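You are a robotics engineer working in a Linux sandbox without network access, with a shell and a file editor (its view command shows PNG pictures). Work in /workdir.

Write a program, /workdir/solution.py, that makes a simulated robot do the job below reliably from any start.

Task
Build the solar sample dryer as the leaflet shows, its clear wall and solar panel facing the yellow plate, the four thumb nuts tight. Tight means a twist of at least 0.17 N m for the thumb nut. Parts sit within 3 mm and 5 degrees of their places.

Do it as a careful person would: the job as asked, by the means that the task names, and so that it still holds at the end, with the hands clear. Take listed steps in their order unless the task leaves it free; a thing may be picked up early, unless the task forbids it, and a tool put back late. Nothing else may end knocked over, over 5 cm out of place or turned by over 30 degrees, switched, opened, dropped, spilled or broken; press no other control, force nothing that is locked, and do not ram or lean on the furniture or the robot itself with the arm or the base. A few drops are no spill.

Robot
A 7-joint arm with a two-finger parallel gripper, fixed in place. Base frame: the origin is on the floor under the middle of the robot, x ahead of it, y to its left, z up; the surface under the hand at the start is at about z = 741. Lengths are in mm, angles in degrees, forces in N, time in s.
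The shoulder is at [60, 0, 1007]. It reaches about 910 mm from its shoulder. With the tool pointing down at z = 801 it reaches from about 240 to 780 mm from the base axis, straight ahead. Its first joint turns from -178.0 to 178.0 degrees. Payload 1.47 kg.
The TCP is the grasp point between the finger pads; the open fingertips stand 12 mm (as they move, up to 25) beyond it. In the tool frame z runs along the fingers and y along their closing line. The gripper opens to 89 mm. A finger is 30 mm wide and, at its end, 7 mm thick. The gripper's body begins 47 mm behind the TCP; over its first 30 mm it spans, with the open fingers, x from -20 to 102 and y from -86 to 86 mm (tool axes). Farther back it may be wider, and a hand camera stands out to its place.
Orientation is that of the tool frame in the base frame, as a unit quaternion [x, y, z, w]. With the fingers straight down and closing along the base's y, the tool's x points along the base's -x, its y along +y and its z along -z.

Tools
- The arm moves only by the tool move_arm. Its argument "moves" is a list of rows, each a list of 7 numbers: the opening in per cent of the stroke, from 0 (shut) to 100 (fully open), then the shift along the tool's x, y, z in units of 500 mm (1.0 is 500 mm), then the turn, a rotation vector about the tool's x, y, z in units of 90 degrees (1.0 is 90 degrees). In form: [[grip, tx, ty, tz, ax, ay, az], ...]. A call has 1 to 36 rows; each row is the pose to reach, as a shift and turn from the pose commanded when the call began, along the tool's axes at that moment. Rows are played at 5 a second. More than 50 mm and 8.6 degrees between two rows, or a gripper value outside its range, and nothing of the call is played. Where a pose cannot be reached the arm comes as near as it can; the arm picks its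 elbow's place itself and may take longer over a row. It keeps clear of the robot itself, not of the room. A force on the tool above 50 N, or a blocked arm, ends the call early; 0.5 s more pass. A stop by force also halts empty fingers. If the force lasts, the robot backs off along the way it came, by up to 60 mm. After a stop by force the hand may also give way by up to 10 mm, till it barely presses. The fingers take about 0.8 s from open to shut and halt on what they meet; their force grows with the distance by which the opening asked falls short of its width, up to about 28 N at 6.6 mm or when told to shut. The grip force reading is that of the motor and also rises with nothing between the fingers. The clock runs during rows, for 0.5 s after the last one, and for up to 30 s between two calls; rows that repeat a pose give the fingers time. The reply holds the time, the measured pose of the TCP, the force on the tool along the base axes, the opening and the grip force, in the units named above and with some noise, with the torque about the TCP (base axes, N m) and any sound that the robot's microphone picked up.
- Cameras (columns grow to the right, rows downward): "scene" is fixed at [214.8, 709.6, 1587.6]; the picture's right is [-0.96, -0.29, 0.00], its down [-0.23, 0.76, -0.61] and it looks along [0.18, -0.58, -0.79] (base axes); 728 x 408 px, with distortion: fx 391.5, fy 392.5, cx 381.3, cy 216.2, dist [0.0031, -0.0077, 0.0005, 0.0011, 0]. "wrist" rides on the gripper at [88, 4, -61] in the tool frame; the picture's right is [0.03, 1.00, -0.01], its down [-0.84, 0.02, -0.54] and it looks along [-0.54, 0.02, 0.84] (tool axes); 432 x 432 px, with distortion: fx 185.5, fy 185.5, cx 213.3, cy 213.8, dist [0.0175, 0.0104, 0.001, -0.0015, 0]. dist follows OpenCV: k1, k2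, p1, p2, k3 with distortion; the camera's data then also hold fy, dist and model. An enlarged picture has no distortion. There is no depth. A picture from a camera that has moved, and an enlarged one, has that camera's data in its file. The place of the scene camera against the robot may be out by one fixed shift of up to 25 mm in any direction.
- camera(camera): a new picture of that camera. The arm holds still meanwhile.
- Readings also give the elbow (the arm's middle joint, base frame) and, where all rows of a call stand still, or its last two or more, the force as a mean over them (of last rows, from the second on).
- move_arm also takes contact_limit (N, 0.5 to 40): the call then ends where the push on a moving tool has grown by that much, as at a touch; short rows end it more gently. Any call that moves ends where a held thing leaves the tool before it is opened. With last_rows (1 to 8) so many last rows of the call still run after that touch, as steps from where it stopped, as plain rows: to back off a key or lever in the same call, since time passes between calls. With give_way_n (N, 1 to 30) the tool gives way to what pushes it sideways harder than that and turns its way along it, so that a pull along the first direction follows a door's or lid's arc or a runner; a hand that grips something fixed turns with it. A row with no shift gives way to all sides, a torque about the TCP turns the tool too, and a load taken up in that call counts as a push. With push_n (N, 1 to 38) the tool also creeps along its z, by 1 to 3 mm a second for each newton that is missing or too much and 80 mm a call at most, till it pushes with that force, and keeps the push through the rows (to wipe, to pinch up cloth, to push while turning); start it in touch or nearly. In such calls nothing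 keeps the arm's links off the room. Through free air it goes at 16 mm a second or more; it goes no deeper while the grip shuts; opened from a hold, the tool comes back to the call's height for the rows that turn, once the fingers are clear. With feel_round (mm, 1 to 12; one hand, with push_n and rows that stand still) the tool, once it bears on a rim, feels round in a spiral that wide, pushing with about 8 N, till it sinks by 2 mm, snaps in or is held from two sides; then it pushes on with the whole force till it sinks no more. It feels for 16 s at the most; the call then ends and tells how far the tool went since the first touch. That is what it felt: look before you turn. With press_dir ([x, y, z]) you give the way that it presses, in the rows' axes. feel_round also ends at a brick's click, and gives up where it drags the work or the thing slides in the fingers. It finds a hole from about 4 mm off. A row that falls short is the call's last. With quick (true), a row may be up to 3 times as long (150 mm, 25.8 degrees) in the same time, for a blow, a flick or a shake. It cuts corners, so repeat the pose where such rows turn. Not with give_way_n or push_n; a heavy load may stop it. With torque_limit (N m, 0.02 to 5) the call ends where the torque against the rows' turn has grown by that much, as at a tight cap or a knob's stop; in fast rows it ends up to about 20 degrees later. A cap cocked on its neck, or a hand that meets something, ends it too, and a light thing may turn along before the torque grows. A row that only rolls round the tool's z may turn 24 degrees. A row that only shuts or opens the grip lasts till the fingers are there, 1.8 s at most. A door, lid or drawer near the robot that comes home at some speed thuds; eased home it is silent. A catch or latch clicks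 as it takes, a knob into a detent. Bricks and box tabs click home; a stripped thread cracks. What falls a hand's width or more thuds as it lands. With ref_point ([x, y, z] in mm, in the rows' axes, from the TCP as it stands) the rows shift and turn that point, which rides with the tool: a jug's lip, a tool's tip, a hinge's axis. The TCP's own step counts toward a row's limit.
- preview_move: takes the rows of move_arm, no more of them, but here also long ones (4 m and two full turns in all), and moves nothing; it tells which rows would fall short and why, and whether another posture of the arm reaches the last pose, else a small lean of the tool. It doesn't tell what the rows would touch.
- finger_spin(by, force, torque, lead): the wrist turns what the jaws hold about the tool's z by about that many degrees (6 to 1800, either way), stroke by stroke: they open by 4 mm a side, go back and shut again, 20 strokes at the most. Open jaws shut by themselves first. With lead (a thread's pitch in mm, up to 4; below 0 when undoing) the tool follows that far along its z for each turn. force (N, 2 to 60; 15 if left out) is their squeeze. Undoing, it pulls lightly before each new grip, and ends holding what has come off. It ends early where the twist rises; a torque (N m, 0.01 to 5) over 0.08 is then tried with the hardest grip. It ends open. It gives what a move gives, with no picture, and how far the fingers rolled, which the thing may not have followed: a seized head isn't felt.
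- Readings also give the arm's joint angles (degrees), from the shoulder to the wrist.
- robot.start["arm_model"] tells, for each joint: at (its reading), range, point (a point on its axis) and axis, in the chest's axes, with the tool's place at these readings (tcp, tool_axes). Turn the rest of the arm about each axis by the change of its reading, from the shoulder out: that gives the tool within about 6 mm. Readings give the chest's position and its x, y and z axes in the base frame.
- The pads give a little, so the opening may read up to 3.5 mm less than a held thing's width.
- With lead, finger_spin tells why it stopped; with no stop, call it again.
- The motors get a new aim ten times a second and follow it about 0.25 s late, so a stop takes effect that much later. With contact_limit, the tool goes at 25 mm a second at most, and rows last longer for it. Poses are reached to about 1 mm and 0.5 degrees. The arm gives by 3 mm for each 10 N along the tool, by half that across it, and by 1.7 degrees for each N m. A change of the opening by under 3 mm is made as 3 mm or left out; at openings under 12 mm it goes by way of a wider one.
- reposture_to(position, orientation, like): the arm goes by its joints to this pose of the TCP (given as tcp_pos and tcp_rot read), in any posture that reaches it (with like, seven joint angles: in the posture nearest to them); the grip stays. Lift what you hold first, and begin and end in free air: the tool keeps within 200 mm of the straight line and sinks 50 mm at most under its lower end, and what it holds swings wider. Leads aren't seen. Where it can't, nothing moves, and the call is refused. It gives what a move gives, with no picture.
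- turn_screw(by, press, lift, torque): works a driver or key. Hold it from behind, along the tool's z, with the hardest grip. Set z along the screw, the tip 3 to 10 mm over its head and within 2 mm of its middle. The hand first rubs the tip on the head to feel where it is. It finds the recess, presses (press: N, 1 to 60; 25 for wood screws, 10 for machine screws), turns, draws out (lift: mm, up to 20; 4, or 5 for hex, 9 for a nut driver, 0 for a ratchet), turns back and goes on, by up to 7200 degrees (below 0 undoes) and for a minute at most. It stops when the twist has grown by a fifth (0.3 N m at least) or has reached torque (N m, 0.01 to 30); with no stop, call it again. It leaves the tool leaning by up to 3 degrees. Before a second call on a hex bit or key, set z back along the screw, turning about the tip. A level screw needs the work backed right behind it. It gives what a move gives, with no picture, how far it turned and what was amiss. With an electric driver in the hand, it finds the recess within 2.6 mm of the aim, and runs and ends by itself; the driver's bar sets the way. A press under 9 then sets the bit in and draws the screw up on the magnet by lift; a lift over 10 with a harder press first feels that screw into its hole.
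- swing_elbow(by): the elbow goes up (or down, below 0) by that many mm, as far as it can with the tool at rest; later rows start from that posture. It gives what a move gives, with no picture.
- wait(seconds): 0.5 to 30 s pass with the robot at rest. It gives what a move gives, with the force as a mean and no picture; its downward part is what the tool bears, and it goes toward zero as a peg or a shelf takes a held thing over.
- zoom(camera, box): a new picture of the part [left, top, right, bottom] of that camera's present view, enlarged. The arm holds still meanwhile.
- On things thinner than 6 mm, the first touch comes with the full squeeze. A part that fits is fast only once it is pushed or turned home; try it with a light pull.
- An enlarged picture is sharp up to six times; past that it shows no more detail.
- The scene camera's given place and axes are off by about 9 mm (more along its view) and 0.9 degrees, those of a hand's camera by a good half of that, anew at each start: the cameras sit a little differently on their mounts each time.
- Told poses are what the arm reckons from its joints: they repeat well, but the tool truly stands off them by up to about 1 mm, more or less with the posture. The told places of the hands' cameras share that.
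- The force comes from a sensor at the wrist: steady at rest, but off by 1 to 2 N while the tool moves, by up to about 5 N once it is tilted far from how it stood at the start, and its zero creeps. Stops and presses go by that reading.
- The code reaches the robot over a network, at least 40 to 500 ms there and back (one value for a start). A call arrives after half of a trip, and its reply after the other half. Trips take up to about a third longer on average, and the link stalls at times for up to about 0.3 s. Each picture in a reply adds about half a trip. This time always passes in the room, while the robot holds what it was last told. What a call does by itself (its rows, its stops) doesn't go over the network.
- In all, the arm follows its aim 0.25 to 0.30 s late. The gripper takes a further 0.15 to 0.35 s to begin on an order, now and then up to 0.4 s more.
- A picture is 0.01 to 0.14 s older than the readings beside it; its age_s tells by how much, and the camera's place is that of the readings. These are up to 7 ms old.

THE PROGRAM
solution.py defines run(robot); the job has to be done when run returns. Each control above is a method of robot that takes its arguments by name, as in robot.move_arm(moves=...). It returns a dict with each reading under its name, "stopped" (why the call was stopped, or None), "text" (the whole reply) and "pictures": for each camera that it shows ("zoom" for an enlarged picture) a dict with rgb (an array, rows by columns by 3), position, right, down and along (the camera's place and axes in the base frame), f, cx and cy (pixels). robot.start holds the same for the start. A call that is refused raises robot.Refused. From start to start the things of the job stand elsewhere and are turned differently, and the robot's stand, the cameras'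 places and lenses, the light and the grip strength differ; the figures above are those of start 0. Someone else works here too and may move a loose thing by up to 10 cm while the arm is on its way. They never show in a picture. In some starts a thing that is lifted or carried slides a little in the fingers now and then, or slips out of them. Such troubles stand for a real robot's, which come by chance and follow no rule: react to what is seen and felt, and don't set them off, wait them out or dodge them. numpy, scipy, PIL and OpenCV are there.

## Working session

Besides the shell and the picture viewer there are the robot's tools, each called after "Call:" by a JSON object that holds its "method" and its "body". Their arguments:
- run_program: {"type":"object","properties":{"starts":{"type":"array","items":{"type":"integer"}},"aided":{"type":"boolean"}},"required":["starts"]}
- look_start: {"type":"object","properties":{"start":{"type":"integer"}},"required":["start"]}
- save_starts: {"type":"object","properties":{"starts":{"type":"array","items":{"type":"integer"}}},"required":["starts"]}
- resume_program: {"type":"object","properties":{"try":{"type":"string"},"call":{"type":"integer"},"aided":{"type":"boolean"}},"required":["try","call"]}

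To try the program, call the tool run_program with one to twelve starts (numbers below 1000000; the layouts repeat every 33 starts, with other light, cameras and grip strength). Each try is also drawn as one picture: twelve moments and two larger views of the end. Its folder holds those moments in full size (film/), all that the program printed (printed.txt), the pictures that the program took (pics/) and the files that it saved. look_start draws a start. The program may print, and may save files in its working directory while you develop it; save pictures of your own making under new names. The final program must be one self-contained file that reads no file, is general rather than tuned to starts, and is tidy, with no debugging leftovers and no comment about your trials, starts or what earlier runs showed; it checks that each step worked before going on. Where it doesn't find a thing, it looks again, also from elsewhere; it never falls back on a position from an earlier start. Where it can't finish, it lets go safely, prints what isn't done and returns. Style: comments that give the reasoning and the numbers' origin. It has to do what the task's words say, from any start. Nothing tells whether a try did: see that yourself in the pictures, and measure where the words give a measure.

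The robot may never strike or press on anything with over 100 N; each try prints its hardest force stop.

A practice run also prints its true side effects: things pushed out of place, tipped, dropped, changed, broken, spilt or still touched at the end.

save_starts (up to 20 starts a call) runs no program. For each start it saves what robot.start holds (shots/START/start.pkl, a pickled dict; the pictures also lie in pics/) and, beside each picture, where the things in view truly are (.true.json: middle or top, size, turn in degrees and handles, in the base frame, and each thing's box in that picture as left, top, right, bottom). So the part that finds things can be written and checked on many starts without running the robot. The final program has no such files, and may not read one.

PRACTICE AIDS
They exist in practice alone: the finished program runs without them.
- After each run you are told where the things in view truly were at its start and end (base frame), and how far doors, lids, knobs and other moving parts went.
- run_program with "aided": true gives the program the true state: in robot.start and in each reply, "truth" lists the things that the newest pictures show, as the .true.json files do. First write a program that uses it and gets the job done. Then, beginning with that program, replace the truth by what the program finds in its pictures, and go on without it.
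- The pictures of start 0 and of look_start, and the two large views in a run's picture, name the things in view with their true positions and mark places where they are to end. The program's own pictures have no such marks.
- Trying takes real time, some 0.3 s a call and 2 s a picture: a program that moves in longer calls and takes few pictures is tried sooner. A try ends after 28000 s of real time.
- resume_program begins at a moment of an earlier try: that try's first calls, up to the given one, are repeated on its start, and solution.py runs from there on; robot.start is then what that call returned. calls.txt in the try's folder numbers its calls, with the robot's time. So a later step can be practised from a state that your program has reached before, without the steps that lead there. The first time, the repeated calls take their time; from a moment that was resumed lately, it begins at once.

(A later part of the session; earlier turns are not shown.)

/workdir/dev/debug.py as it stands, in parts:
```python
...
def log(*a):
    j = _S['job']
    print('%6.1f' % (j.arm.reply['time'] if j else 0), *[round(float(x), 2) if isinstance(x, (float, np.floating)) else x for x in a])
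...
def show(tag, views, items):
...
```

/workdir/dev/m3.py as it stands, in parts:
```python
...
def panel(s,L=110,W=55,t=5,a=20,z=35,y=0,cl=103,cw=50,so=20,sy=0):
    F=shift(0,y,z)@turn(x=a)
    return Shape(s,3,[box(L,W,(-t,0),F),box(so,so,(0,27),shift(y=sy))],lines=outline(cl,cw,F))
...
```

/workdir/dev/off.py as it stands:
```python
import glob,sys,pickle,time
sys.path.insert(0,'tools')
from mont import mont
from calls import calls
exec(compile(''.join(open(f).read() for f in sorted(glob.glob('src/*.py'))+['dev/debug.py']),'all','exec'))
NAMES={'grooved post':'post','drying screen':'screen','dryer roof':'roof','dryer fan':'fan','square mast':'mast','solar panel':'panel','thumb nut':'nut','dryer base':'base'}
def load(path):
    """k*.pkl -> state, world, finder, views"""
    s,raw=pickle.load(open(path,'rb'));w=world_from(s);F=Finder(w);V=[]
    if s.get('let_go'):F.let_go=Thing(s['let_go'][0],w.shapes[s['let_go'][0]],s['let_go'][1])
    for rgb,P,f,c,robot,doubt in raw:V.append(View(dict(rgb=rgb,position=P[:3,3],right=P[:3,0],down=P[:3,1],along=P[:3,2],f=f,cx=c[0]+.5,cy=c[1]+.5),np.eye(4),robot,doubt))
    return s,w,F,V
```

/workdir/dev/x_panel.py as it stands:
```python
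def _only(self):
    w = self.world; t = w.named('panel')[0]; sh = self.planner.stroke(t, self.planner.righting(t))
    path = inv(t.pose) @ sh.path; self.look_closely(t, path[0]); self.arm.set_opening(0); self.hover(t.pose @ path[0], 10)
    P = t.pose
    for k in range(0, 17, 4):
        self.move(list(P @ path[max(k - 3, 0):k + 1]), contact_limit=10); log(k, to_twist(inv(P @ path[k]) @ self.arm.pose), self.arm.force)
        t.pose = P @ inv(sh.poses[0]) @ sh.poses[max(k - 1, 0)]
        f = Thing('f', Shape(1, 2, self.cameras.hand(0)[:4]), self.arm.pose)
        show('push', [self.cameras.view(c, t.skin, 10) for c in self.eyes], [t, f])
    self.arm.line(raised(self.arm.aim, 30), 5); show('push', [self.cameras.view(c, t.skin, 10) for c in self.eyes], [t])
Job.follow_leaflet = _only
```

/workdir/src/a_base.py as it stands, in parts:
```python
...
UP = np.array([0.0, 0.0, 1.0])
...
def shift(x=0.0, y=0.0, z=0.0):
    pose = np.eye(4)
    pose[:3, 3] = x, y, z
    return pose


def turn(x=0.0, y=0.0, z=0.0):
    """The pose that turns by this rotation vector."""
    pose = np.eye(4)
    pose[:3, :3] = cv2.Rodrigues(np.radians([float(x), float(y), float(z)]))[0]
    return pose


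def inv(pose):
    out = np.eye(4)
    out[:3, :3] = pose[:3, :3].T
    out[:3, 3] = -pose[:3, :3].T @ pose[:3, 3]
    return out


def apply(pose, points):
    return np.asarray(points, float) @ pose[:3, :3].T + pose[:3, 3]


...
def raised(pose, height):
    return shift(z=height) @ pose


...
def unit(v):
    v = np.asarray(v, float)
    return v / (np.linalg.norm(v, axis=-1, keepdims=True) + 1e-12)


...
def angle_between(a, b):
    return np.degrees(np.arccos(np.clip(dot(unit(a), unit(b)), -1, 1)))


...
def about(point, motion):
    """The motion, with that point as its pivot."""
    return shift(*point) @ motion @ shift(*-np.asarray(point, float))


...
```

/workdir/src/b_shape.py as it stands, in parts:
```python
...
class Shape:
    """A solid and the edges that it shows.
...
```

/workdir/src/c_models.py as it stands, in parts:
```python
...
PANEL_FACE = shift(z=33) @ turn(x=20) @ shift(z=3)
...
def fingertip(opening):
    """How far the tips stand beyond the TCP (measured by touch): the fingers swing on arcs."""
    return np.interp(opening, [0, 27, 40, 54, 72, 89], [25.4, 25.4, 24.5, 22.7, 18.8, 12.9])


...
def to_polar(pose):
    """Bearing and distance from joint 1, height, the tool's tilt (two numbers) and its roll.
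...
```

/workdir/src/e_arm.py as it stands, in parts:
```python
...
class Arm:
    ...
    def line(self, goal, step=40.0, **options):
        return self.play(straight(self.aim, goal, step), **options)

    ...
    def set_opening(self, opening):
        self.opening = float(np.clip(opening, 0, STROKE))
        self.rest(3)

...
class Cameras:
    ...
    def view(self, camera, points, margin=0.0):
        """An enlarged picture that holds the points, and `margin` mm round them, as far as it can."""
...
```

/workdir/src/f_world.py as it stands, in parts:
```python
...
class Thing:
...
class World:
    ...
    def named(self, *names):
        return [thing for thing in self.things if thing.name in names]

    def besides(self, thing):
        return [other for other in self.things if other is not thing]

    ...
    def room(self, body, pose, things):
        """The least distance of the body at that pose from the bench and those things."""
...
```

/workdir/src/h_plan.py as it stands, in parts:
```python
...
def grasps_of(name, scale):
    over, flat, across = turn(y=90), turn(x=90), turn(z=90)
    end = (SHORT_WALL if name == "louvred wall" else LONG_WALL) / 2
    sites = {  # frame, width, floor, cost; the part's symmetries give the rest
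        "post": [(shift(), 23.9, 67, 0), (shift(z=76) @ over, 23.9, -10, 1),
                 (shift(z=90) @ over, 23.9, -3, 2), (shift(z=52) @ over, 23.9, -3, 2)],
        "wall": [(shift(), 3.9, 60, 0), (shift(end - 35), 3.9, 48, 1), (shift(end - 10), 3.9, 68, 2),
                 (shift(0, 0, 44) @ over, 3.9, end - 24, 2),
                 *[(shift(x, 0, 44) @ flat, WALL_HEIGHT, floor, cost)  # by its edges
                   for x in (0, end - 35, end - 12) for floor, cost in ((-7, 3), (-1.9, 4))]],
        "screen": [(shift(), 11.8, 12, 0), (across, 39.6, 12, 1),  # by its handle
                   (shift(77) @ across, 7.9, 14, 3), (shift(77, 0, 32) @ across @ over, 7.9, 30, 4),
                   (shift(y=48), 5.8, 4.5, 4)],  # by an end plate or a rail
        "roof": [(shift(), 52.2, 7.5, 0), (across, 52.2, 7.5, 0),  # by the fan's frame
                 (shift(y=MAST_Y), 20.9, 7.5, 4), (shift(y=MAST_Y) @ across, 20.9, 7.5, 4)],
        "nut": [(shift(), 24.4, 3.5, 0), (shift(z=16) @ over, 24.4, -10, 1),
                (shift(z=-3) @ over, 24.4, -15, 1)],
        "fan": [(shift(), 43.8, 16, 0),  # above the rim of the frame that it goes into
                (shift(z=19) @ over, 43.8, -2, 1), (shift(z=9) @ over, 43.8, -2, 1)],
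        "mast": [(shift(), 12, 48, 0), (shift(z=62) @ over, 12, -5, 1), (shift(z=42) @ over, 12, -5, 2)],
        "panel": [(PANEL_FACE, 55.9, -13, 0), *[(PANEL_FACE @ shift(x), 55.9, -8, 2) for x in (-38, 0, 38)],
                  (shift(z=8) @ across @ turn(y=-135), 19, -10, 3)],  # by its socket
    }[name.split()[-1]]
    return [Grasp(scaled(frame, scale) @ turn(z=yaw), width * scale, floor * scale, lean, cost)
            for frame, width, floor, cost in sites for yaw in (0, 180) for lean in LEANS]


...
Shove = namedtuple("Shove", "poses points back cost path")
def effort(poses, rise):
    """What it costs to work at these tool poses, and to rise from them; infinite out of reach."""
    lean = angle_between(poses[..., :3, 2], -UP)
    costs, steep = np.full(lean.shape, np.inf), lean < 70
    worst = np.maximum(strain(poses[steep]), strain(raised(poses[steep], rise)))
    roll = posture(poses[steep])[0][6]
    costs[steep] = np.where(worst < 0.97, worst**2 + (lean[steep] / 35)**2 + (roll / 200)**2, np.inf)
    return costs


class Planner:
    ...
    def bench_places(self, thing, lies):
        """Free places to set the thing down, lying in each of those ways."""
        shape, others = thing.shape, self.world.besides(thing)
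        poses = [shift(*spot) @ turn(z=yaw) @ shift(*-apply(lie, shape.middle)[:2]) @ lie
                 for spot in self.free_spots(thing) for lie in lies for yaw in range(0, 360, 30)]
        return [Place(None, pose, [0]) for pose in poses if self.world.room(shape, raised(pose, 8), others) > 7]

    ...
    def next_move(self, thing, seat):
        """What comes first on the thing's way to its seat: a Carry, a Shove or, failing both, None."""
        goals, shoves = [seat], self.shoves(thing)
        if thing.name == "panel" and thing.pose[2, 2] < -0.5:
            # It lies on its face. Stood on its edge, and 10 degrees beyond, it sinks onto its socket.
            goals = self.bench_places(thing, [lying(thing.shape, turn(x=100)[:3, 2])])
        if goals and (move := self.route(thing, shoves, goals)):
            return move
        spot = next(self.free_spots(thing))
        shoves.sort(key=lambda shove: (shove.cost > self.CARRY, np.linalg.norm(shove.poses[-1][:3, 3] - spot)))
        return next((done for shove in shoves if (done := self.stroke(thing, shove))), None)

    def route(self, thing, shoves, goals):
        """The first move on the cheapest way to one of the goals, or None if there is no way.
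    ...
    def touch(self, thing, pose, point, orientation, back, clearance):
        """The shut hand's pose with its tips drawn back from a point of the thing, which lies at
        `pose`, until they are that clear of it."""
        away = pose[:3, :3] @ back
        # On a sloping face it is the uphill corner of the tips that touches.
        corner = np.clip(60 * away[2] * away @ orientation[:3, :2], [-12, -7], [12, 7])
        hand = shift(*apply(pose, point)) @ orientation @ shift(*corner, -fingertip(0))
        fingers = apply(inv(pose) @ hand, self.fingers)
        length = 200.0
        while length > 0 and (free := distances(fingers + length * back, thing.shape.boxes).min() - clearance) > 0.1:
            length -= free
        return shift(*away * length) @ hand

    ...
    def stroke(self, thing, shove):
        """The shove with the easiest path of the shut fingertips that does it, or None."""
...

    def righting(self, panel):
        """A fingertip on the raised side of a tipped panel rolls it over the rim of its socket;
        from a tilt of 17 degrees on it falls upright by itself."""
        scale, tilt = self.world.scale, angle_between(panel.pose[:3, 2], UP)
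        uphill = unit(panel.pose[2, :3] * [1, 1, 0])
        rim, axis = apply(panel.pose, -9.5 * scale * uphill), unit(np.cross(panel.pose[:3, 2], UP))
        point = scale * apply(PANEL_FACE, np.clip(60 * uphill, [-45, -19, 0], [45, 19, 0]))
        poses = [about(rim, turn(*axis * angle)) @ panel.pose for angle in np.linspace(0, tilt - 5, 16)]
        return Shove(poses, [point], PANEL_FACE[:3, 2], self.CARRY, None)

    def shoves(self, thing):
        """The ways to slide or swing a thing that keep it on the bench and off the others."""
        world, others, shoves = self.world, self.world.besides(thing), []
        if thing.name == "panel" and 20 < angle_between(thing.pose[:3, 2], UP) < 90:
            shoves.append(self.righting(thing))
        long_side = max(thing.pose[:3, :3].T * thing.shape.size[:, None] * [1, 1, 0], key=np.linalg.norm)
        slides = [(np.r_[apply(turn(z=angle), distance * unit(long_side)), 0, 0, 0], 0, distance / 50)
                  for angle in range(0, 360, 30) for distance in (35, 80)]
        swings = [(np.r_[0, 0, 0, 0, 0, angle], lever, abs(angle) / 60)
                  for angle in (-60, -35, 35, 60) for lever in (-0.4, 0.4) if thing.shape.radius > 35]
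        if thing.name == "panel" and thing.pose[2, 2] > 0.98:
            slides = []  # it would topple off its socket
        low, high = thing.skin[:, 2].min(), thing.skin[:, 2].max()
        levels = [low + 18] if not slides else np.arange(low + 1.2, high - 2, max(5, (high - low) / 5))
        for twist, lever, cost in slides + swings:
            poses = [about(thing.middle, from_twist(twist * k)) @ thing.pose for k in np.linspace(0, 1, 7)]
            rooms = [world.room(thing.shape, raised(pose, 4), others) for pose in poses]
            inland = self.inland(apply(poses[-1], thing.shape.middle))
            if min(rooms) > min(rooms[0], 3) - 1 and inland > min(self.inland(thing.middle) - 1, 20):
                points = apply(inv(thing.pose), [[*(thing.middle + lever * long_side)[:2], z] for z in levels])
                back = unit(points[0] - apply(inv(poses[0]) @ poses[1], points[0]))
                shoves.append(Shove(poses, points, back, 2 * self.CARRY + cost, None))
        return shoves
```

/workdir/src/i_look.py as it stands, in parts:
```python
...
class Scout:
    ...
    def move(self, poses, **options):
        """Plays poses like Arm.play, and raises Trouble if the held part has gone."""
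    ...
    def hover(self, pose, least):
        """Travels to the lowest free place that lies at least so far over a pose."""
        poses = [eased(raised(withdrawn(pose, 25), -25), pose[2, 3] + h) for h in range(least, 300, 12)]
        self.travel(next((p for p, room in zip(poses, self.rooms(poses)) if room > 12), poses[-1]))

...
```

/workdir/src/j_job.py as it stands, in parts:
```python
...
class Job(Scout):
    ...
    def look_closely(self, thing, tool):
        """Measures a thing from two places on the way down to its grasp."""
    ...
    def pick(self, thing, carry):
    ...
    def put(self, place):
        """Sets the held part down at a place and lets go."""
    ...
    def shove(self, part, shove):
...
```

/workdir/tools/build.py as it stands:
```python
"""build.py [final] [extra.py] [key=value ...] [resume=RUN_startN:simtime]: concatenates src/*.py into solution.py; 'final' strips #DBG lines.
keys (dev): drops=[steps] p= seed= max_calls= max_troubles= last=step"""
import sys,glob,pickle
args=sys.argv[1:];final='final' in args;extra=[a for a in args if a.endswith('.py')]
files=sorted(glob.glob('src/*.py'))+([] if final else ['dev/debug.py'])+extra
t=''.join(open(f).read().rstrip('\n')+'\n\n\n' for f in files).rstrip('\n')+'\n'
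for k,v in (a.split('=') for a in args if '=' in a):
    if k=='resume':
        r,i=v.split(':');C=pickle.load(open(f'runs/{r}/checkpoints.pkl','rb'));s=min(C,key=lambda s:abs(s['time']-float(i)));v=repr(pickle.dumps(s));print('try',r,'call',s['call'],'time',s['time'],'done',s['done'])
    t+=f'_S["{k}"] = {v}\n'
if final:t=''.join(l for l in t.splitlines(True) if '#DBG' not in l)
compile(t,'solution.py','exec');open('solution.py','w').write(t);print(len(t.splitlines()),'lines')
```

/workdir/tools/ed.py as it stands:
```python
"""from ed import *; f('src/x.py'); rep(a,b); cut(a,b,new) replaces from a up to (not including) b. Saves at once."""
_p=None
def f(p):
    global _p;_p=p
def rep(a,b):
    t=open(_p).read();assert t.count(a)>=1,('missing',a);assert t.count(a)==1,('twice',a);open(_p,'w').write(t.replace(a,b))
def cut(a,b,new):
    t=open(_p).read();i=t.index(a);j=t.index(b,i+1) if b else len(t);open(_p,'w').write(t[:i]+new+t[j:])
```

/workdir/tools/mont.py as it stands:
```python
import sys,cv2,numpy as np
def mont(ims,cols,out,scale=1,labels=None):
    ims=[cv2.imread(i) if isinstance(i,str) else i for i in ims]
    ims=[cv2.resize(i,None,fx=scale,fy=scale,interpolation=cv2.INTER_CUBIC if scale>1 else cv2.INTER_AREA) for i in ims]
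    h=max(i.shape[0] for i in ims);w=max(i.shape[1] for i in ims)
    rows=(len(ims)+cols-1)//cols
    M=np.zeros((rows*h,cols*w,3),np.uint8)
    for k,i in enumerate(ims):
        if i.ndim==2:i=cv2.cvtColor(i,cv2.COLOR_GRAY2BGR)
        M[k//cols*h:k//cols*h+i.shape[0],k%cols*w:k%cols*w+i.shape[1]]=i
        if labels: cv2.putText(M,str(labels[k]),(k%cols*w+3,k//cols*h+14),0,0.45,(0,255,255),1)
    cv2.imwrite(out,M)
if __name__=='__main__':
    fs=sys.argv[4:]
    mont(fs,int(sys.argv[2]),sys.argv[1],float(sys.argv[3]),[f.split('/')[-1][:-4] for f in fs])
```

View /workdir/v/a.jpg

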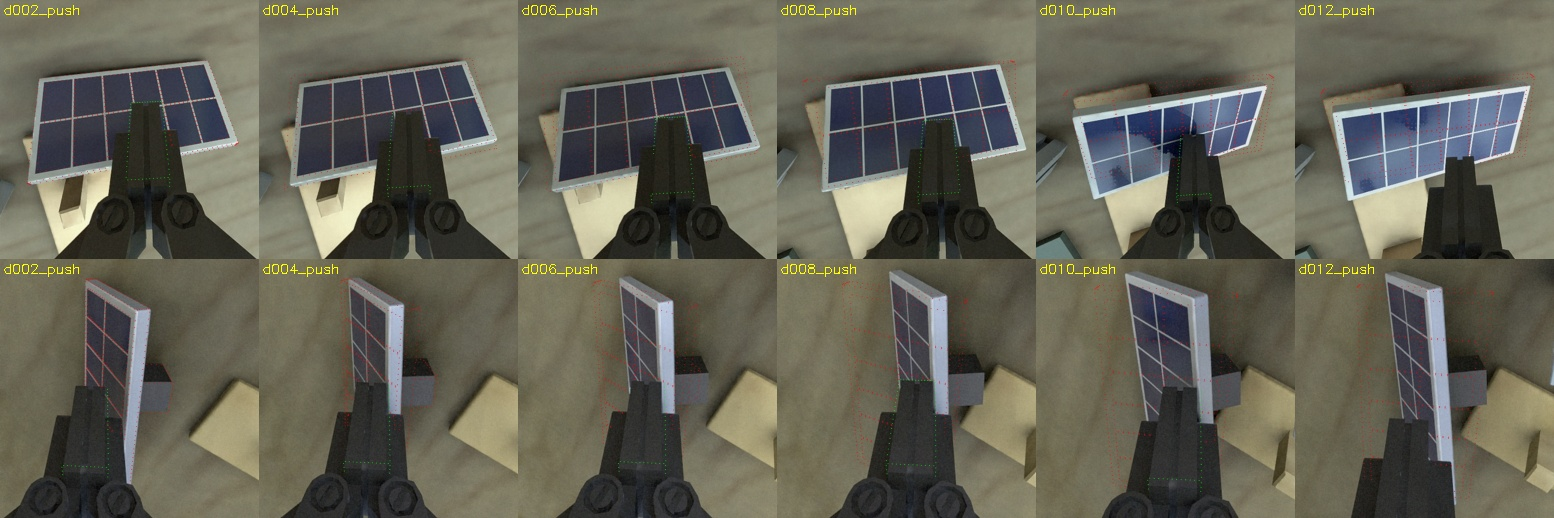

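View /workdir/v/b.jpg

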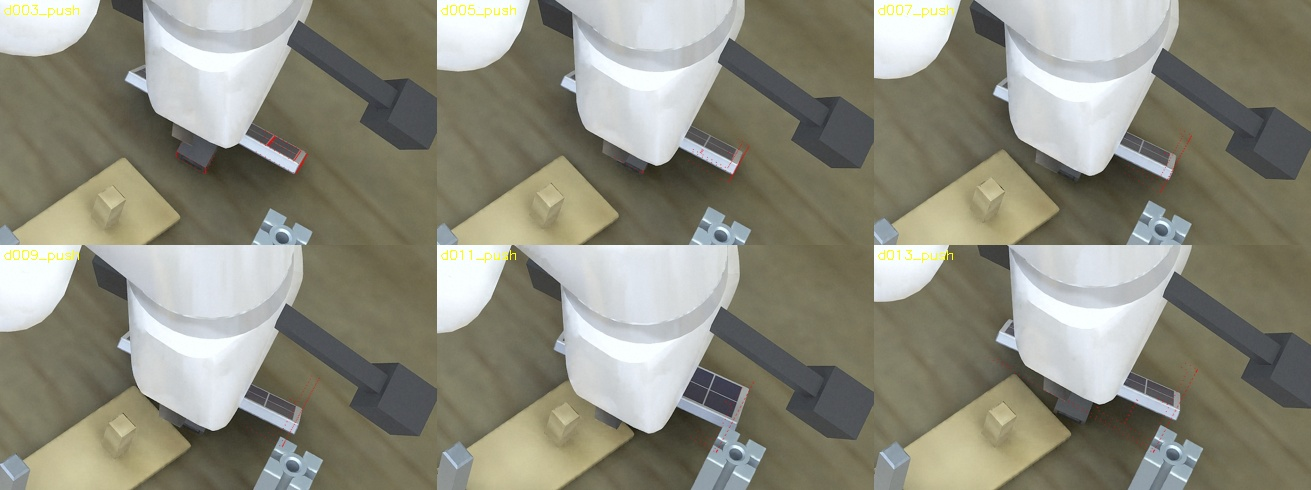

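```bash
cd /workdir && PYTHONPATH=tools python - <<'E'
from ed import *
f('src/h_plan.py')
rep("""        away = pose[:3, :3] @ back
        # On a sloping face it is the uphill corner of the tips that touches.
        corner = np.clip(60 * away[2] * away @ orientation[:3, :2], [-12, -7], [12, 7])
        hand = shift(*apply(pose, point)) @ orientation @ shift(*corner, -fingertip(0))
""","""        hand = shift(*apply(pose, point)) @ orientation @ shift(z=-fingertip(0))
""")
rep("return shift(*away * length) @ hand","return shift(*pose[:3, :3] @ back * length) @ hand")
cut("    def righting(self, panel):","    def shoves(self",'''    def righting(self, panel):
        """A fingertip on the raised edge of a tipped panel rolls it over the rim of its socket;
        from a tilt of 17 degrees on it falls upright by itself."""
        scale, tilt = self.world.scale, angle_between(panel.pose[:3, 2], UP)
        uphill = unit(panel.pose[2, :3] * [1, 1, 0])
        rim, axis = -9.5 * scale * uphill, np.cross(UP, uphill)
        point = scale * apply(PANEL_FACE, np.clip(60 * uphill, [-48, -28, 0], [48, 28, 0]))
        poses = [panel.pose @ about(rim, turn(*axis * angle)) for angle in np.linspace(0, tilt - 6, 16)]
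        # While the edge is about over the rim, a press of a few newtons keeps the panel from sliding away.
        slants = [angle_between(pose[:3, :3] @ (point - rim), UP) for pose in poses]
        poses = [raised(pose, -np.interp(slant, [17, 27], [1.2, 0])) for pose, slant in zip(poses, slants)]
        return Shove(poses, [point], unit(point - rim), self.CARRY, None)

''')
rep("""        world, others, shoves = self.world, self.world.besides(thing), []
        if thing.name == "panel" and 20 < angle_between(thing.pose[:3, 2], UP) < 90:
            shoves.append(self.righting(thing))
""","""        world, others, shoves = self.world, self.world.besides(thing), []

        def free(poses):
            rooms = [world.room(thing.shape, raised(pose, 4), others) for pose in poses]
            inland = self.inland(apply(poses[-1], thing.shape.middle))
            return min(rooms) > min(rooms[0], 3) - 1 and inland > min(self.inland(thing.middle) - 1, 20)

        if thing.name == "panel" and 20 < angle_between(thing.pose[:3, 2], UP) < 90:
            shoves.append(self.righting(thing))
""")
rep("""            rooms = [world.room(thing.shape, raised(pose, 4), others) for pose in poses]
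            inland = self.inland(apply(poses[-1], thing.shape.middle))
            if min(rooms) > min(rooms[0], 3) - 1 and inland > min(self.inland(thing.middle) - 1, 20):
""","""            if free(poses):
""")
E
sed -i "s/for c in self.eyes/for c in ('wrist','scene')/g" dev/x_panel.py; python tools/build.py dev/x_panel.py resume=020_start16:160
```

```text
try 020_start16 call 87 time 145.8 done 0
2186 lines
```

Call:
{"method": "resume_program", "body": {"try": "020_start16", "call": 87, "aided": true}}

```text
start 16: the program ran to its end; ended at 180 s after 25 calls; force stops 0; side effects: none; picture: runs/021_start16/film.png
truly, at the start (base frame, mm): dryer base middle [283.0, 469.0, 801.0], turned -36.0 degrees; grooved post middle [391.0, 541.0, 785.0], turned -127.0 degrees; grooved post middle [539.0, 159.0, 785.0], turned 173.0 degrees; grooved post middle [106.0, 371.0, 785.0], turned 116.0 degrees; grooved post middle [730.0, 265.0, 785.0], turned -103.0 degrees; louvred wall middle [72.0, 633.0, 786.0], turned -33.0 degrees; louvred wall middle [91.0, 662.0, 786.0], turned -33.0 degrees; clear wall middle [109.0, 690.0, 786.0], turned -33.0 degrees; black wall middle [128.0, 718.0, 786.0], turned -33.0 degrees; drying screen middle [37.0, 482.0, 759.0], turned -122.0 degrees; drying screen middle [-112.0, 678.0, 759.0], turned 40.0 degrees; dryer roof middle [430.0, 257.0, 753.0], turned -41.0 degrees; dryer fan middle [681.0, 511.0, 754.0], turned 117.0 degrees; square mast middle [601.0, 219.0, 782.0], turned -33.0 degrees; solar panel middle [689.0, 360.0, 758.0], turned -13.0 degrees; thumb nut middle [188.0, 387.0, 747.0], turned 0.0 degrees
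truly, at the end (base frame, mm): dryer base middle [283.0, 469.0, 801.0], turned -36.0 degrees; grooved post middle [391.0, 541.0, 785.0], turned -127.0 degrees; grooved post middle [539.0, 159.0, 785.0], turned 173.0 degrees; grooved post middle [730.0, 265.0, 785.0], turned -103.0 degrees; clear wall middle [109.0, 690.0, 786.0], turned -33.0 degrees; black wall middle [128.0, 718.0, 786.0], turned -33.0 degrees; drying screen middle [-112.0, 678.0, 759.0], turned 40.0 degrees; dryer roof middle [430.0, 257.0, 753.0], turned -41.0 degrees; dryer fan middle [681.0, 511.0, 754.0], turned 117.0 degrees; square mast middle [601.0, 219.0, 782.0], turned -33.0 degrees; solar panel middle [688.0, 357.0, 758.0], turned -11.0 degrees; thumb nut middle [188.0, 387.0, 747.0], turned 0.0 degrees; thumb nut middle [370.0, 628.0, 747.0], turned -147.0 degrees; thumb nut middle [272.0, 321.0, 747.0], turned 53.0 degrees
```

```bash
cd /workdir && python tools/mont.py v/a.jpg 3 0.4 runs/021_start16/d0{02,04,06,08,10,12}_push.jpg; tail -8 runs/021_start16/printed.txt | cut -c1-120
```

```text
 156.2 look panel [-0.1 -0.2  0.   0.   0.  -0. ] [0.67 0.68]
 163.0 0 [-0.04 -0.58 -0.1   0.11  0.22 -0.17] [ 0.1 -0.1 -0.2]
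 165.9 4 [-0.18  0.24  0.16  0.09  0.11 -0.16] [ 0.1 -0.1 -0.3]
 168.9 8 [-0.07 -1.08 -0.59  0.11  0.22 -0.17] [ 0.1 -0.1 -0.3]
 171.9 12 [ 0.71 -0.14 -0.65  0.11  0.22 -0.17] [ 0.2  0.1 -0.4]
 174.8 16 [-0.09 -0.39 -0.85  0.09  0.11 -0.16] [ 0.  -0.3 -0.3]
The dryer is built and its four nuts are tight.
                                                                                                                        
```

View /workdir/v/a.jpg

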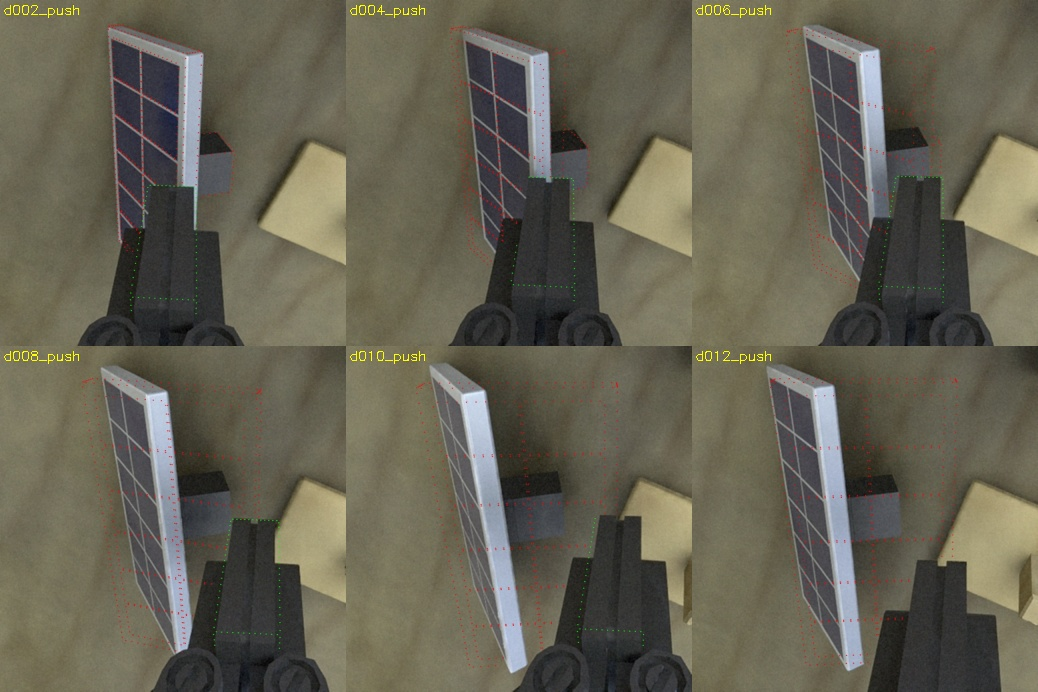

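```bash
cd /workdir && cat > dev/x_panel.py <<'E'
def _only(self):
    w = self.world; t = w.named('panel')[0]; sh = self.planner.stroke(t, self.planner.righting(t))
    path = inv(t.pose) @ sh.path; self.look_closely(t, path[0]); self.arm.set_opening(0); self.hover(t.pose @ path[0], 10)
    P = t.pose; log('tool', to_polar(P @ path[0]), (P @ path)[:, :3, 3] - (P @ path)[1, :3, 3])
    self.move([P @ path[0]])
    self.move([raised(P @ path[1], z) for z in np.arange(5, -4, -.5)], contact_limit=4)
    dz = self.arm.aim[2, 3] - (P @ path[1])[2, 3]; log('touch', dz, self.arm.pose[:3, 3] - (P @ path[1])[:3, 3], self.arm.force)
    for k in range(1, 17):
        self.move([raised(P @ path[k], dz - .5)]); log(k, self.arm.pose[:3, 3] - (P @ path[k])[:3, 3], self.arm.force)
        if k % 3 == 1:
            t.pose = P @ inv(sh.poses[0]) @ sh.poses[max(k - 1, 0)]
            f = Thing('f', Shape(1, 2, self.cameras.hand(0)[:4]), self.arm.pose)
            show('push', [self.cameras.view(c, t.skin, 10) for c in ('wrist',)], [t, f])
    self.arm.line(raised(self.arm.aim, 30), 5)
Job.follow_leaflet = _only
E
python tools/build.py dev/x_panel.py resume=020_start16:160
```

```text
try 020_start16 call 87 time 145.8 done 0
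2190 lines
```

Call:
{"method": "resume_program", "body": {"try": "020_start16", "call": 87, "aided": true}}

```text
start 16: the program ran to its end; ended at 191 s after 32 calls; force stops 0; side effects: none; picture: runs/022_start16/film.png
truly, at the start (base frame, mm): dryer base middle [283.0, 469.0, 801.0], turned -36.0 degrees; grooved post middle [391.0, 541.0, 785.0], turned -127.0 degrees; grooved post middle [539.0, 159.0, 785.0], turned 173.0 degrees; grooved post middle [106.0, 371.0, 785.0], turned 116.0 degrees; grooved post middle [730.0, 265.0, 785.0], turned -103.0 degrees; louvred wall middle [72.0, 633.0, 786.0], turned -33.0 degrees; louvred wall middle [91.0, 662.0, 786.0], turned -33.0 degrees; clear wall middle [109.0, 690.0, 786.0], turned -33.0 degrees; black wall middle [128.0, 718.0, 786.0], turned -33.0 degrees; drying screen middle [37.0, 482.0, 759.0], turned -122.0 degrees; drying screen middle [-112.0, 678.0, 759.0], turned 40.0 degrees; dryer roof middle [430.0, 257.0, 753.0], turned -41.0 degrees; dryer fan middle [681.0, 511.0, 754.0], turned 117.0 degrees; square mast middle [601.0, 219.0, 782.0], turned -33.0 degrees; solar panel middle [689.0, 360.0, 758.0], turned -13.0 degrees; thumb nut middle [188.0, 387.0, 747.0], turned 0.0 degrees
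truly, at the end (base frame, mm): dryer base middle [283.0, 469.0, 801.0], turned -36.0 degrees; grooved post middle [391.0, 541.0, 785.0], turned -127.0 degrees; grooved post middle [539.0, 159.0, 785.0], turned 173.0 degrees; grooved post middle [730.0, 265.0, 785.0], turned -103.0 degrees; clear wall middle [109.0, 690.0, 786.0], turned -33.0 degrees; black wall middle [128.0, 718.0, 786.0], turned -33.0 degrees; drying screen middle [-112.0, 678.0, 759.0], turned 40.0 degrees; dryer roof middle [430.0, 257.0, 753.0], turned -41.0 degrees; dryer fan middle [681.0, 511.0, 754.0], turned 117.0 degrees; square mast middle [601.0, 219.0, 782.0], turned -33.0 degrees; solar panel middle [685.0, 342.0, 762.0], turned -24.0 degrees; thumb nut middle [188.0, 387.0, 747.0], turned 0.0 degrees; thumb nut middle [370.0, 628.0, 747.0], turned -147.0 degrees; thumb nut middle [272.0, 321.0, 747.0], turned 53.0 degrees
```

```bash
cd /workdir && python tools/mont.py v/a.jpg 3 0.35 runs/022_start16/d0*_push.jpg; cat runs/022_start16/printed.txt | cut -c1-120
```

```text
 153.6 look panel [-0.9  0.3  0.7  0.  -0.3  0.1] [0.69]
 156.2 look panel [-0.1 -0.2  0.1  0.   0.  -0. ] [0.66 0.68]
 161.4 tool [ 29.43 717.17 813.71   0.13  10.03  42.84] [[  0.3    1.28   5.95]
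 [  0.     0.     0.  ]
 [ -0.7   -2.92   0.64]
 [ -1.4   -5.89   1.07]
 [ -2.12  -8.89   1.22]
 [ -2.83 -11.88   0.98]
 [ -3.53 -14.83   0.49]
 [ -4.22 -17.72  -0.23]
 [ -4.9  -20.56  -1.09]
 [ -5.55 -23.29  -1.91]
 [ -6.2  -26.03  -2.51]
 [ -6.87 -28.84  -3.17]
 [ -7.52 -31.57  -4.44]
 [ -8.16 -34.22  -5.92]
 [ -8.76 -36.77  -7.62]
 [ -9.38 -39.36  -9.35]
 [ -9.98 -41.88 -11.26]]
 166.6 touch 1.5 [0.4  0.55 1.45] [0.3 0.  0.6]
 167.7 1 [ 0.5  -0.05  1.45] [-0.1  0.4  1.9]
 169.4 2 [ 0.49 -0.43  0.6 ] [-0.1 -0.3 -0.2]
 170.6 3 [ 0.1  -0.16  1.28] [ 0.1 -0.1 -0.4]
 171.7 4 [0.11 0.04 0.82] [ 0.3 -0.1 -0.4]
 173.4 5 [0.13 0.13 0.47] [ 0.  -0.3 -0.3]
 174.6 6 [ 0.63 -0.32  1.46] [ 0.3  0.  -0.4]
 175.9 7 [0.02 0.37 1.87] [0.  0.6 1.7]
 177.8 8 [-0.5  -0.19  1.24] [0.  0.7 1.6]
 179.0 9 [0.25 0.24 2.56] [-0.3  1.3  3.6]
 180.1 10 [0.3  0.58 3.36] [-0.4  1.   4.3]
 181.9 11 [1.07 0.09 4.01] [-0.4  0.6  4.1]
 183.0 12 [0.92 0.12 4.78] [-0.6  0.2  5.8]
 184.1 13 [ 1.15 -0.83  4.67] [-0.7 -1.1  6.1]
 186.0 14 [ 0.46 -0.18  0.36] [ 0.1  0.  -0.4]
 187.1 15 [-0.02 -0.19  1.  ] [-0.1  0.2 -0.4]
 188.3 16 [ 0.28 -0.37  0.61] [ 0.3  0.2 -0.6]
The dryer is built and its four nuts are tight.
                                                                                                                        
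```

View /workdir/v/a.jpg

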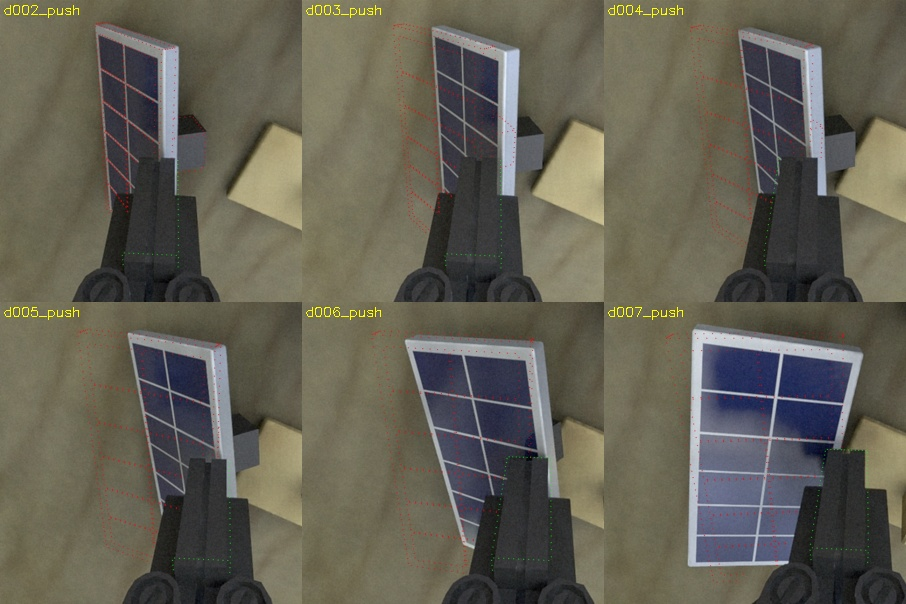

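```bash
cd /workdir && PYTHONPATH=tools python - <<'E'
from ed import *
f('src/h_plan.py')
cut("    def righting(self, panel):","    def shoves(self","")
cut("""
        def free(poses):""","        long_side = max(","")
rep("""            if free(poses):
""","""            rooms = [world.room(thing.shape, raised(pose, 4), others) for pose in poses]
            inland = self.inland(apply(poses[-1], thing.shape.middle))
            if min(rooms) > min(rooms[0], 3) - 1 and inland > min(self.inland(thing.middle) - 1, 20):
""")
rep("""                  (shift(z=8) @ across @ turn(y=-135), 19, -10, 3)],  # by its socket
""","""                  # Tipped, it has an edge on the bench, which a finger can only reach at a slant.
                  *[(PANEL_FACE @ shift(x, 0, -3) @ turn(x=30), 51.4, -14.5, 5) for x in (-28, 28)],
                  (PANEL_FACE @ shift(z=-3) @ turn(x=-90), 6, 13, 3),  # by its faces
                  (shift(z=8) @ across @ turn(y=-135), 19, -10, 3)],  # by its socket
""")
rep("lean < 70","lean < 73")
rep("shoves.sort(key=lambda shove: (shove.cost > self.CARRY, np.linalg.norm(shove.poses[-1][:3, 3] - spot)))","shoves.sort(key=lambda shove: np.linalg.norm(shove.poses[-1][:3, 3] - spot))")
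E
cat > dev/x_panel.py <<'E'
def _only(self):
    w = self.world; t = w.named('panel')[0]; p = self.planner
    m = p.route(t, [], p.bench_places(t, [shift()]))
    self.pick(t, m); show('held', [self.cameras.view(c, t.skin, 30) for c in ('wrist', 'scene')], [t]); self.put(m.place)
    show('put', [self.cameras.view(c, t.skin, 30) for c in ('wrist', 'scene')], [t])
Job.follow_leaflet = _only
E
python tools/build.py dev/x_panel.py resume=020_start16:160
```

```text
try 020_start16 call 87 time 145.8 done 0
2165 lines
```

Call:
{"method": "resume_program", "body": {"try": "020_start16", "call": 87, "aided": true}}

```text
start 16: the program ran to its end; ended at 187 s after 22 calls; force stops 0; side effects: the hand isn't clear of sd panel; picture: runs/023_start16/film.png
truly, at the start (base frame, mm): dryer base middle [283.0, 469.0, 801.0], turned -36.0 degrees; grooved post middle [391.0, 541.0, 785.0], turned -127.0 degrees; grooved post middle [539.0, 159.0, 785.0], turned 173.0 degrees; grooved post middle [106.0, 371.0, 785.0], turned 116.0 degrees; grooved post middle [730.0, 265.0, 785.0], turned -103.0 degrees; louvred wall middle [72.0, 633.0, 786.0], turned -33.0 degrees; louvred wall middle [91.0, 662.0, 786.0], turned -33.0 degrees; clear wall middle [109.0, 690.0, 786.0], turned -33.0 degrees; black wall middle [128.0, 718.0, 786.0], turned -33.0 degrees; drying screen middle [37.0, 482.0, 759.0], turned -122.0 degrees; drying screen middle [-112.0, 678.0, 759.0], turned 40.0 degrees; dryer roof middle [430.0, 257.0, 753.0], turned -41.0 degrees; dryer fan middle [681.0, 511.0, 754.0], turned 117.0 degrees; square mast middle [601.0, 219.0, 782.0], turned -33.0 degrees; solar panel middle [689.0, 360.0, 758.0], turned -13.0 degrees; thumb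 nut middle [188.0, 387.0, 747.0], turned 0.0 degrees
truly, at the end (base frame, mm): dryer base middle [283.0, 469.0, 801.0], turned -36.0 degrees; grooved post middle [391.0, 541.0, 785.0], turned -127.0 degrees; grooved post middle [539.0, 159.0, 785.0], turned 173.0 degrees; grooved post middle [106.0, 371.0, 785.0], turned 116.0 degrees; grooved post middle [730.0, 265.0, 785.0], turned -103.0 degrees; louvred wall middle [72.0, 633.0, 786.0], turned -33.0 degrees; louvred wall middle [91.0, 662.0, 786.0], turned -33.0 degrees; clear wall middle [109.0, 690.0, 786.0], turned -33.0 degrees; black wall middle [128.0, 718.0, 786.0], turned -33.0 degrees; drying screen middle [37.0, 482.0, 759.0], turned -122.0 degrees; drying screen middle [-112.0, 678.0, 759.0], turned 40.0 degrees; dryer roof middle [430.0, 257.0, 753.0], turned -41.0 degrees; dryer fan middle [681.0, 511.0, 754.0], turned 117.0 degrees; square mast middle [601.0, 219.0, 782.0], turned -33.0 degrees; solar panel middle [499.0, 424.0, 762.0], turned 61.0 degrees; thumb nut middle [106.0, 414.0, 747.0], turned -64.0 degrees
```

```bash
cd /workdir && python tools/mont.py v/a.jpg 3 0.35 runs/023_start16/d0*.jpg; cat runs/023_start16/printed.txt | cut -c1-220
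```

```text
 146.2 plan panel [(0, 107, np.float64(5.8), array([ 32., 712., 774., -26.,   2.,  43.])), (3, 107, np.float64(6.8), array([ 42., 583., 785.,  52.,   7.,  -8.]))]
 157.1 look panel [-1.1  0.   0.4  0.  -0.3  0.1] [0.7]
 159.9 look panel [-0.1 -0.3  0.1  0.   0.  -0. ] [0.68 0.71]
 166.6 width 48.9 48.38 [ 0.55 -0.54  3.11]
 176.3 hold [ 1.1 -0.2 -0.6 -0.   0.3  0.1] 0.64 0.66
 179.8 down [ 0.2  0.2  1.6  0.2 -0.  -0.1] [-0.2  0.9 -1.5]
The dryer is built and its four nuts are tight.
                                                                                                                                                                                                                            
```

View /workdir/v/a.jpg

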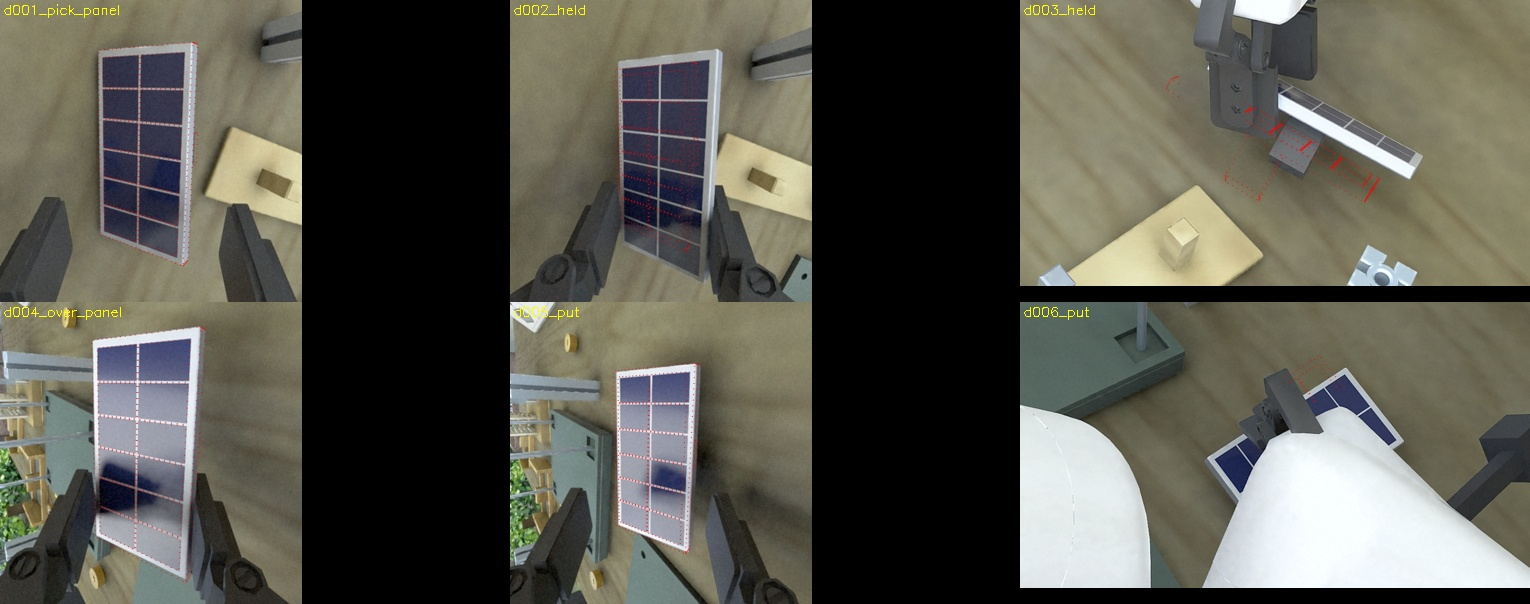

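```bash
cd /workdir && cat dev/t_rec2.py; sed -n 1,40p dev/t_rec.py; sed -n 1,45p dev/t_plan.py
```

```text
"""t_rec2.py case numbers | all part nparts: iterate the planner with toy physics for settling."""
import sys;I=sys.argv[1:];sys.argv=['a']
exec(open('dev/drops.py').read().split("log=lambda")[0]);exec("D="+open('dev/t_rec.py').read().split("if __name__=='__main__':\n  C")[0].split("\nD=")[1])
L=[];log=lambda *a:L.append(a);ok=tot=0
for i in (range(int(I[1]),len(D),int(I[2])) if I[0]=='all' else map(int,I)):
    w,p,t,seat=case(i);t0=time.time();s='';d='r%.0f tilt %.0f'%(bearing_of(t.middle)[1],angle_between(t.pose[:3,2],UP))
    for _ in range(9):
        m=p.next_move(t,seat)
        if m is None:s+=' NONE';break
        if isinstance(m,Shove):s+='R' if m.cost==3 else 's';t.pose=fall(w,t,raised(m.poses[-1],1),0*UP)
        else:
            s+='c'
            if m.place.host=='base':ok+=1;break
            t.pose=p.where(m.place) if m.place.host else fall(w,t,p.where(m.place),0*UP)
    else:s+=' LOOP'
    tot+=1
    if set(s)!={'c'} or time.time()-t0>20:print(i,t.name,d,s,'%.0fs'%(time.time()-t0),flush=True)
print(ok,tot)
"""t_rec.py kinds(comma|all) part nparts: can the planner recover the toy drops?"""
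import sys;A=sys.argv[1:];sys.argv=['a','x']
exec(open('dev/t_plan.py').read().split("if __name__")[0])
from collections import Counter
D=pickle.load(open('data/drops.pkl','rb'))
def case(i):
    n,k,th,P=D[i];w=world_of(n);base=w.dryer
    for st in STEPS[:k]:base.shape=base.shape.joined(w.shapes[st[0]],scaled(st[1],w.scale))
    w.things=[base]+[Thing(a,w.shapes[a],b) for a,b in th if a!='base'];p=Planner(world_of(n),Cam());p.world=w
    t=Thing(STEPS[k][0],w.shapes[STEPS[k][0]],P);w.things.append(t);return w,p,t,seat_of(w,STEPS[k])
def draw(w,t,hand=None,name='v/case.png',sz=420):
    ims=[]
    for e in ([0,-1,900],unit((t.middle-SHOULDER)*[1,1,0])@turn(z=130)[:3,:3]*700+[0,0,450]):
        e=t.middle+e;z=unit(t.middle-e);x=unit(np.cross(z,UP));y=np.cross(z,x);im=np.full((sz,sz,3),235,np.uint8);F=[]
        for bs,c in [(o.boxes,(60,60,230) if o is t else (150,160,150)) for o in w.things]+[(hand or [],(230,150,60))]+[([box(120,120,(700,1000),shift(60))],(90,90,90))]:
            for fr,h in bs:
                for ax in range(3):
                    for s in(-1,1):
                        a,u,v=np.roll(np.eye(3),-ax,0);nu,nv=(int(np.ceil(q@h/12)) for q in(u,v))
                        if fr[:3,ax]*s@(e-apply(fr,s*a*h))<0:continue
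                        for i in range(nu):
                            for j in range(nv):
                                q=apply(fr,[(s*a+(2*(i+i2)/nu-1)*u+(2*(j+j2)/nv-1)*v)*h for i2,j2 in((0,0),(1,0),(1,1),(0,1))])-e
                                F.append((-(q@z).mean(),np.c_[q@x,q@y]/(q@z)[:,None]*sz*2.2+sz/2,np.array(c)*(.7+.3*fr[:3,ax]*s@unit([.3,.5,1]))))
        for d,q,c in sorted(F,key=lambda f:f[0]):
            if d<-100:cv2.fillConvexPoly(im,q.round().astype(np.int32),c.tolist())
        ims.append(im)
    cv2.imwrite(name,np.hstack(ims))
if __name__=='__main__':
  C={};L=[];log=lambda *a:L.append(a)
  for i in range(int(A[1]),len(D),int(A[2])):
    kind=STEPS[D[i][1]][0].split()[-1]
    if A[0]!='all' and kind not in A[0].split(','):continue
    w,p,t,seat=case(i);t0=time.time();L.clear();c=p.carry(t,[seat]);r=len(L[0][2])//2 if c else 'none'
    if c is None or time.time()-t0>15:print(i,t.name,r,'r%.0f tilt %.0f low %.0f'%(bearing_of(t.middle)[1],angle_between(t.pose[:3,2],UP),t.skin[:,2].min()-w.bench),'%.0fs'%(time.time()-t0),flush=True)
    C.setdefault(kind,Counter())[r]+=1
  for k,c in C.items():print(k,dict(c))
exec(open('dev/off.py').read())
import json
def truth_of(n):
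    T={}
    for f in glob.glob(f'shots/{n}/pics/*.true.json'):
        d=json.load(open(f));d=d if isinstance(d,list) else d.get('things',d)
        for t in d:T[(t['name'],tuple(t['centre']))]=t
    return list(T.values())
mount=pickle.load(open('data/0.pkl','rb'))[2]
class Cam:
    def hand(s,o):return hand_boxes(o,mount)
def world_of(n):
    T=truth_of(n);b=[t for t in T if t['name']=='dryer base'][0];w=World();w.set_sizes(b['size'][0]/210,b['foot_top_z'][0])
    for t in T:
        nm=NAMES.get(t['name'],t['name']);P=shift(*t['centre'][:2],t['foot_top_z'][0])@turn(z=t['yaw'])
        if t['tilt']>30:P=P@rests(nm,w.shapes[nm])[1]
        w.things.append(Thing(nm,w.shapes[nm],P))
    W=w.named('louvred wall','black wall','clear wall');m=np.mean([t.middle for t in W],0);d=w.named('black wall')[0].middle-m
    w.things.append(Thing('rack',w.shapes['rack'],shift(*m[:2],w.bench)@turn(z=heading(d)-90)))
    return w
def seat_of(w,st):return Place('base',scaled(st[1],w.scale),[r*w.scale for r in st[2]])
if __name__=='__main__':
  _log=log
  for n in map(int,sys.argv[2:]):
    w=world_of(n);p=Planner(w,Cam());print('==',n)
    for st in STEPS:
        seat=seat_of(w,st)
        if not w.named(st[0]):continue
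        t=w.named(st[0])[0];P=t.pose
        for k,pose in enumerate([P] if sys.argv[1]=='as' else [shift(*p.stops(t)[0].pose[:2,3],w.bench)@turn(z=np.random.rand()*360)@r for r in rests(t.name,t.shape) if r[2,2]<.99]):
            t.pose=pose;t0=time.time();L=[];log=lambda *a:L.append(a);c=p.carry(t,[seat])
            if c is None:
                s=p.shove(t);print(t.name,'tilt %.0f'%angle_between(pose[:3,2],UP),'shove',s and (to_polar(s[0]).round(),to_polar(s[-1])[:3].round()),'%.0fs'%(time.time()-t0))
            elif len(L[0][2])>2 or sum(u[2] for u in L[0][2])>4 or sys.argv[1]!='as':print(t.name,'tilt %.0f'%angle_between(pose[:3,2],UP),[(u[0],u[1],float(u[2])) for u in L[0][2]],'%.0fs'%(time.time()-t0))
        w.join(t,seat.pose)
```

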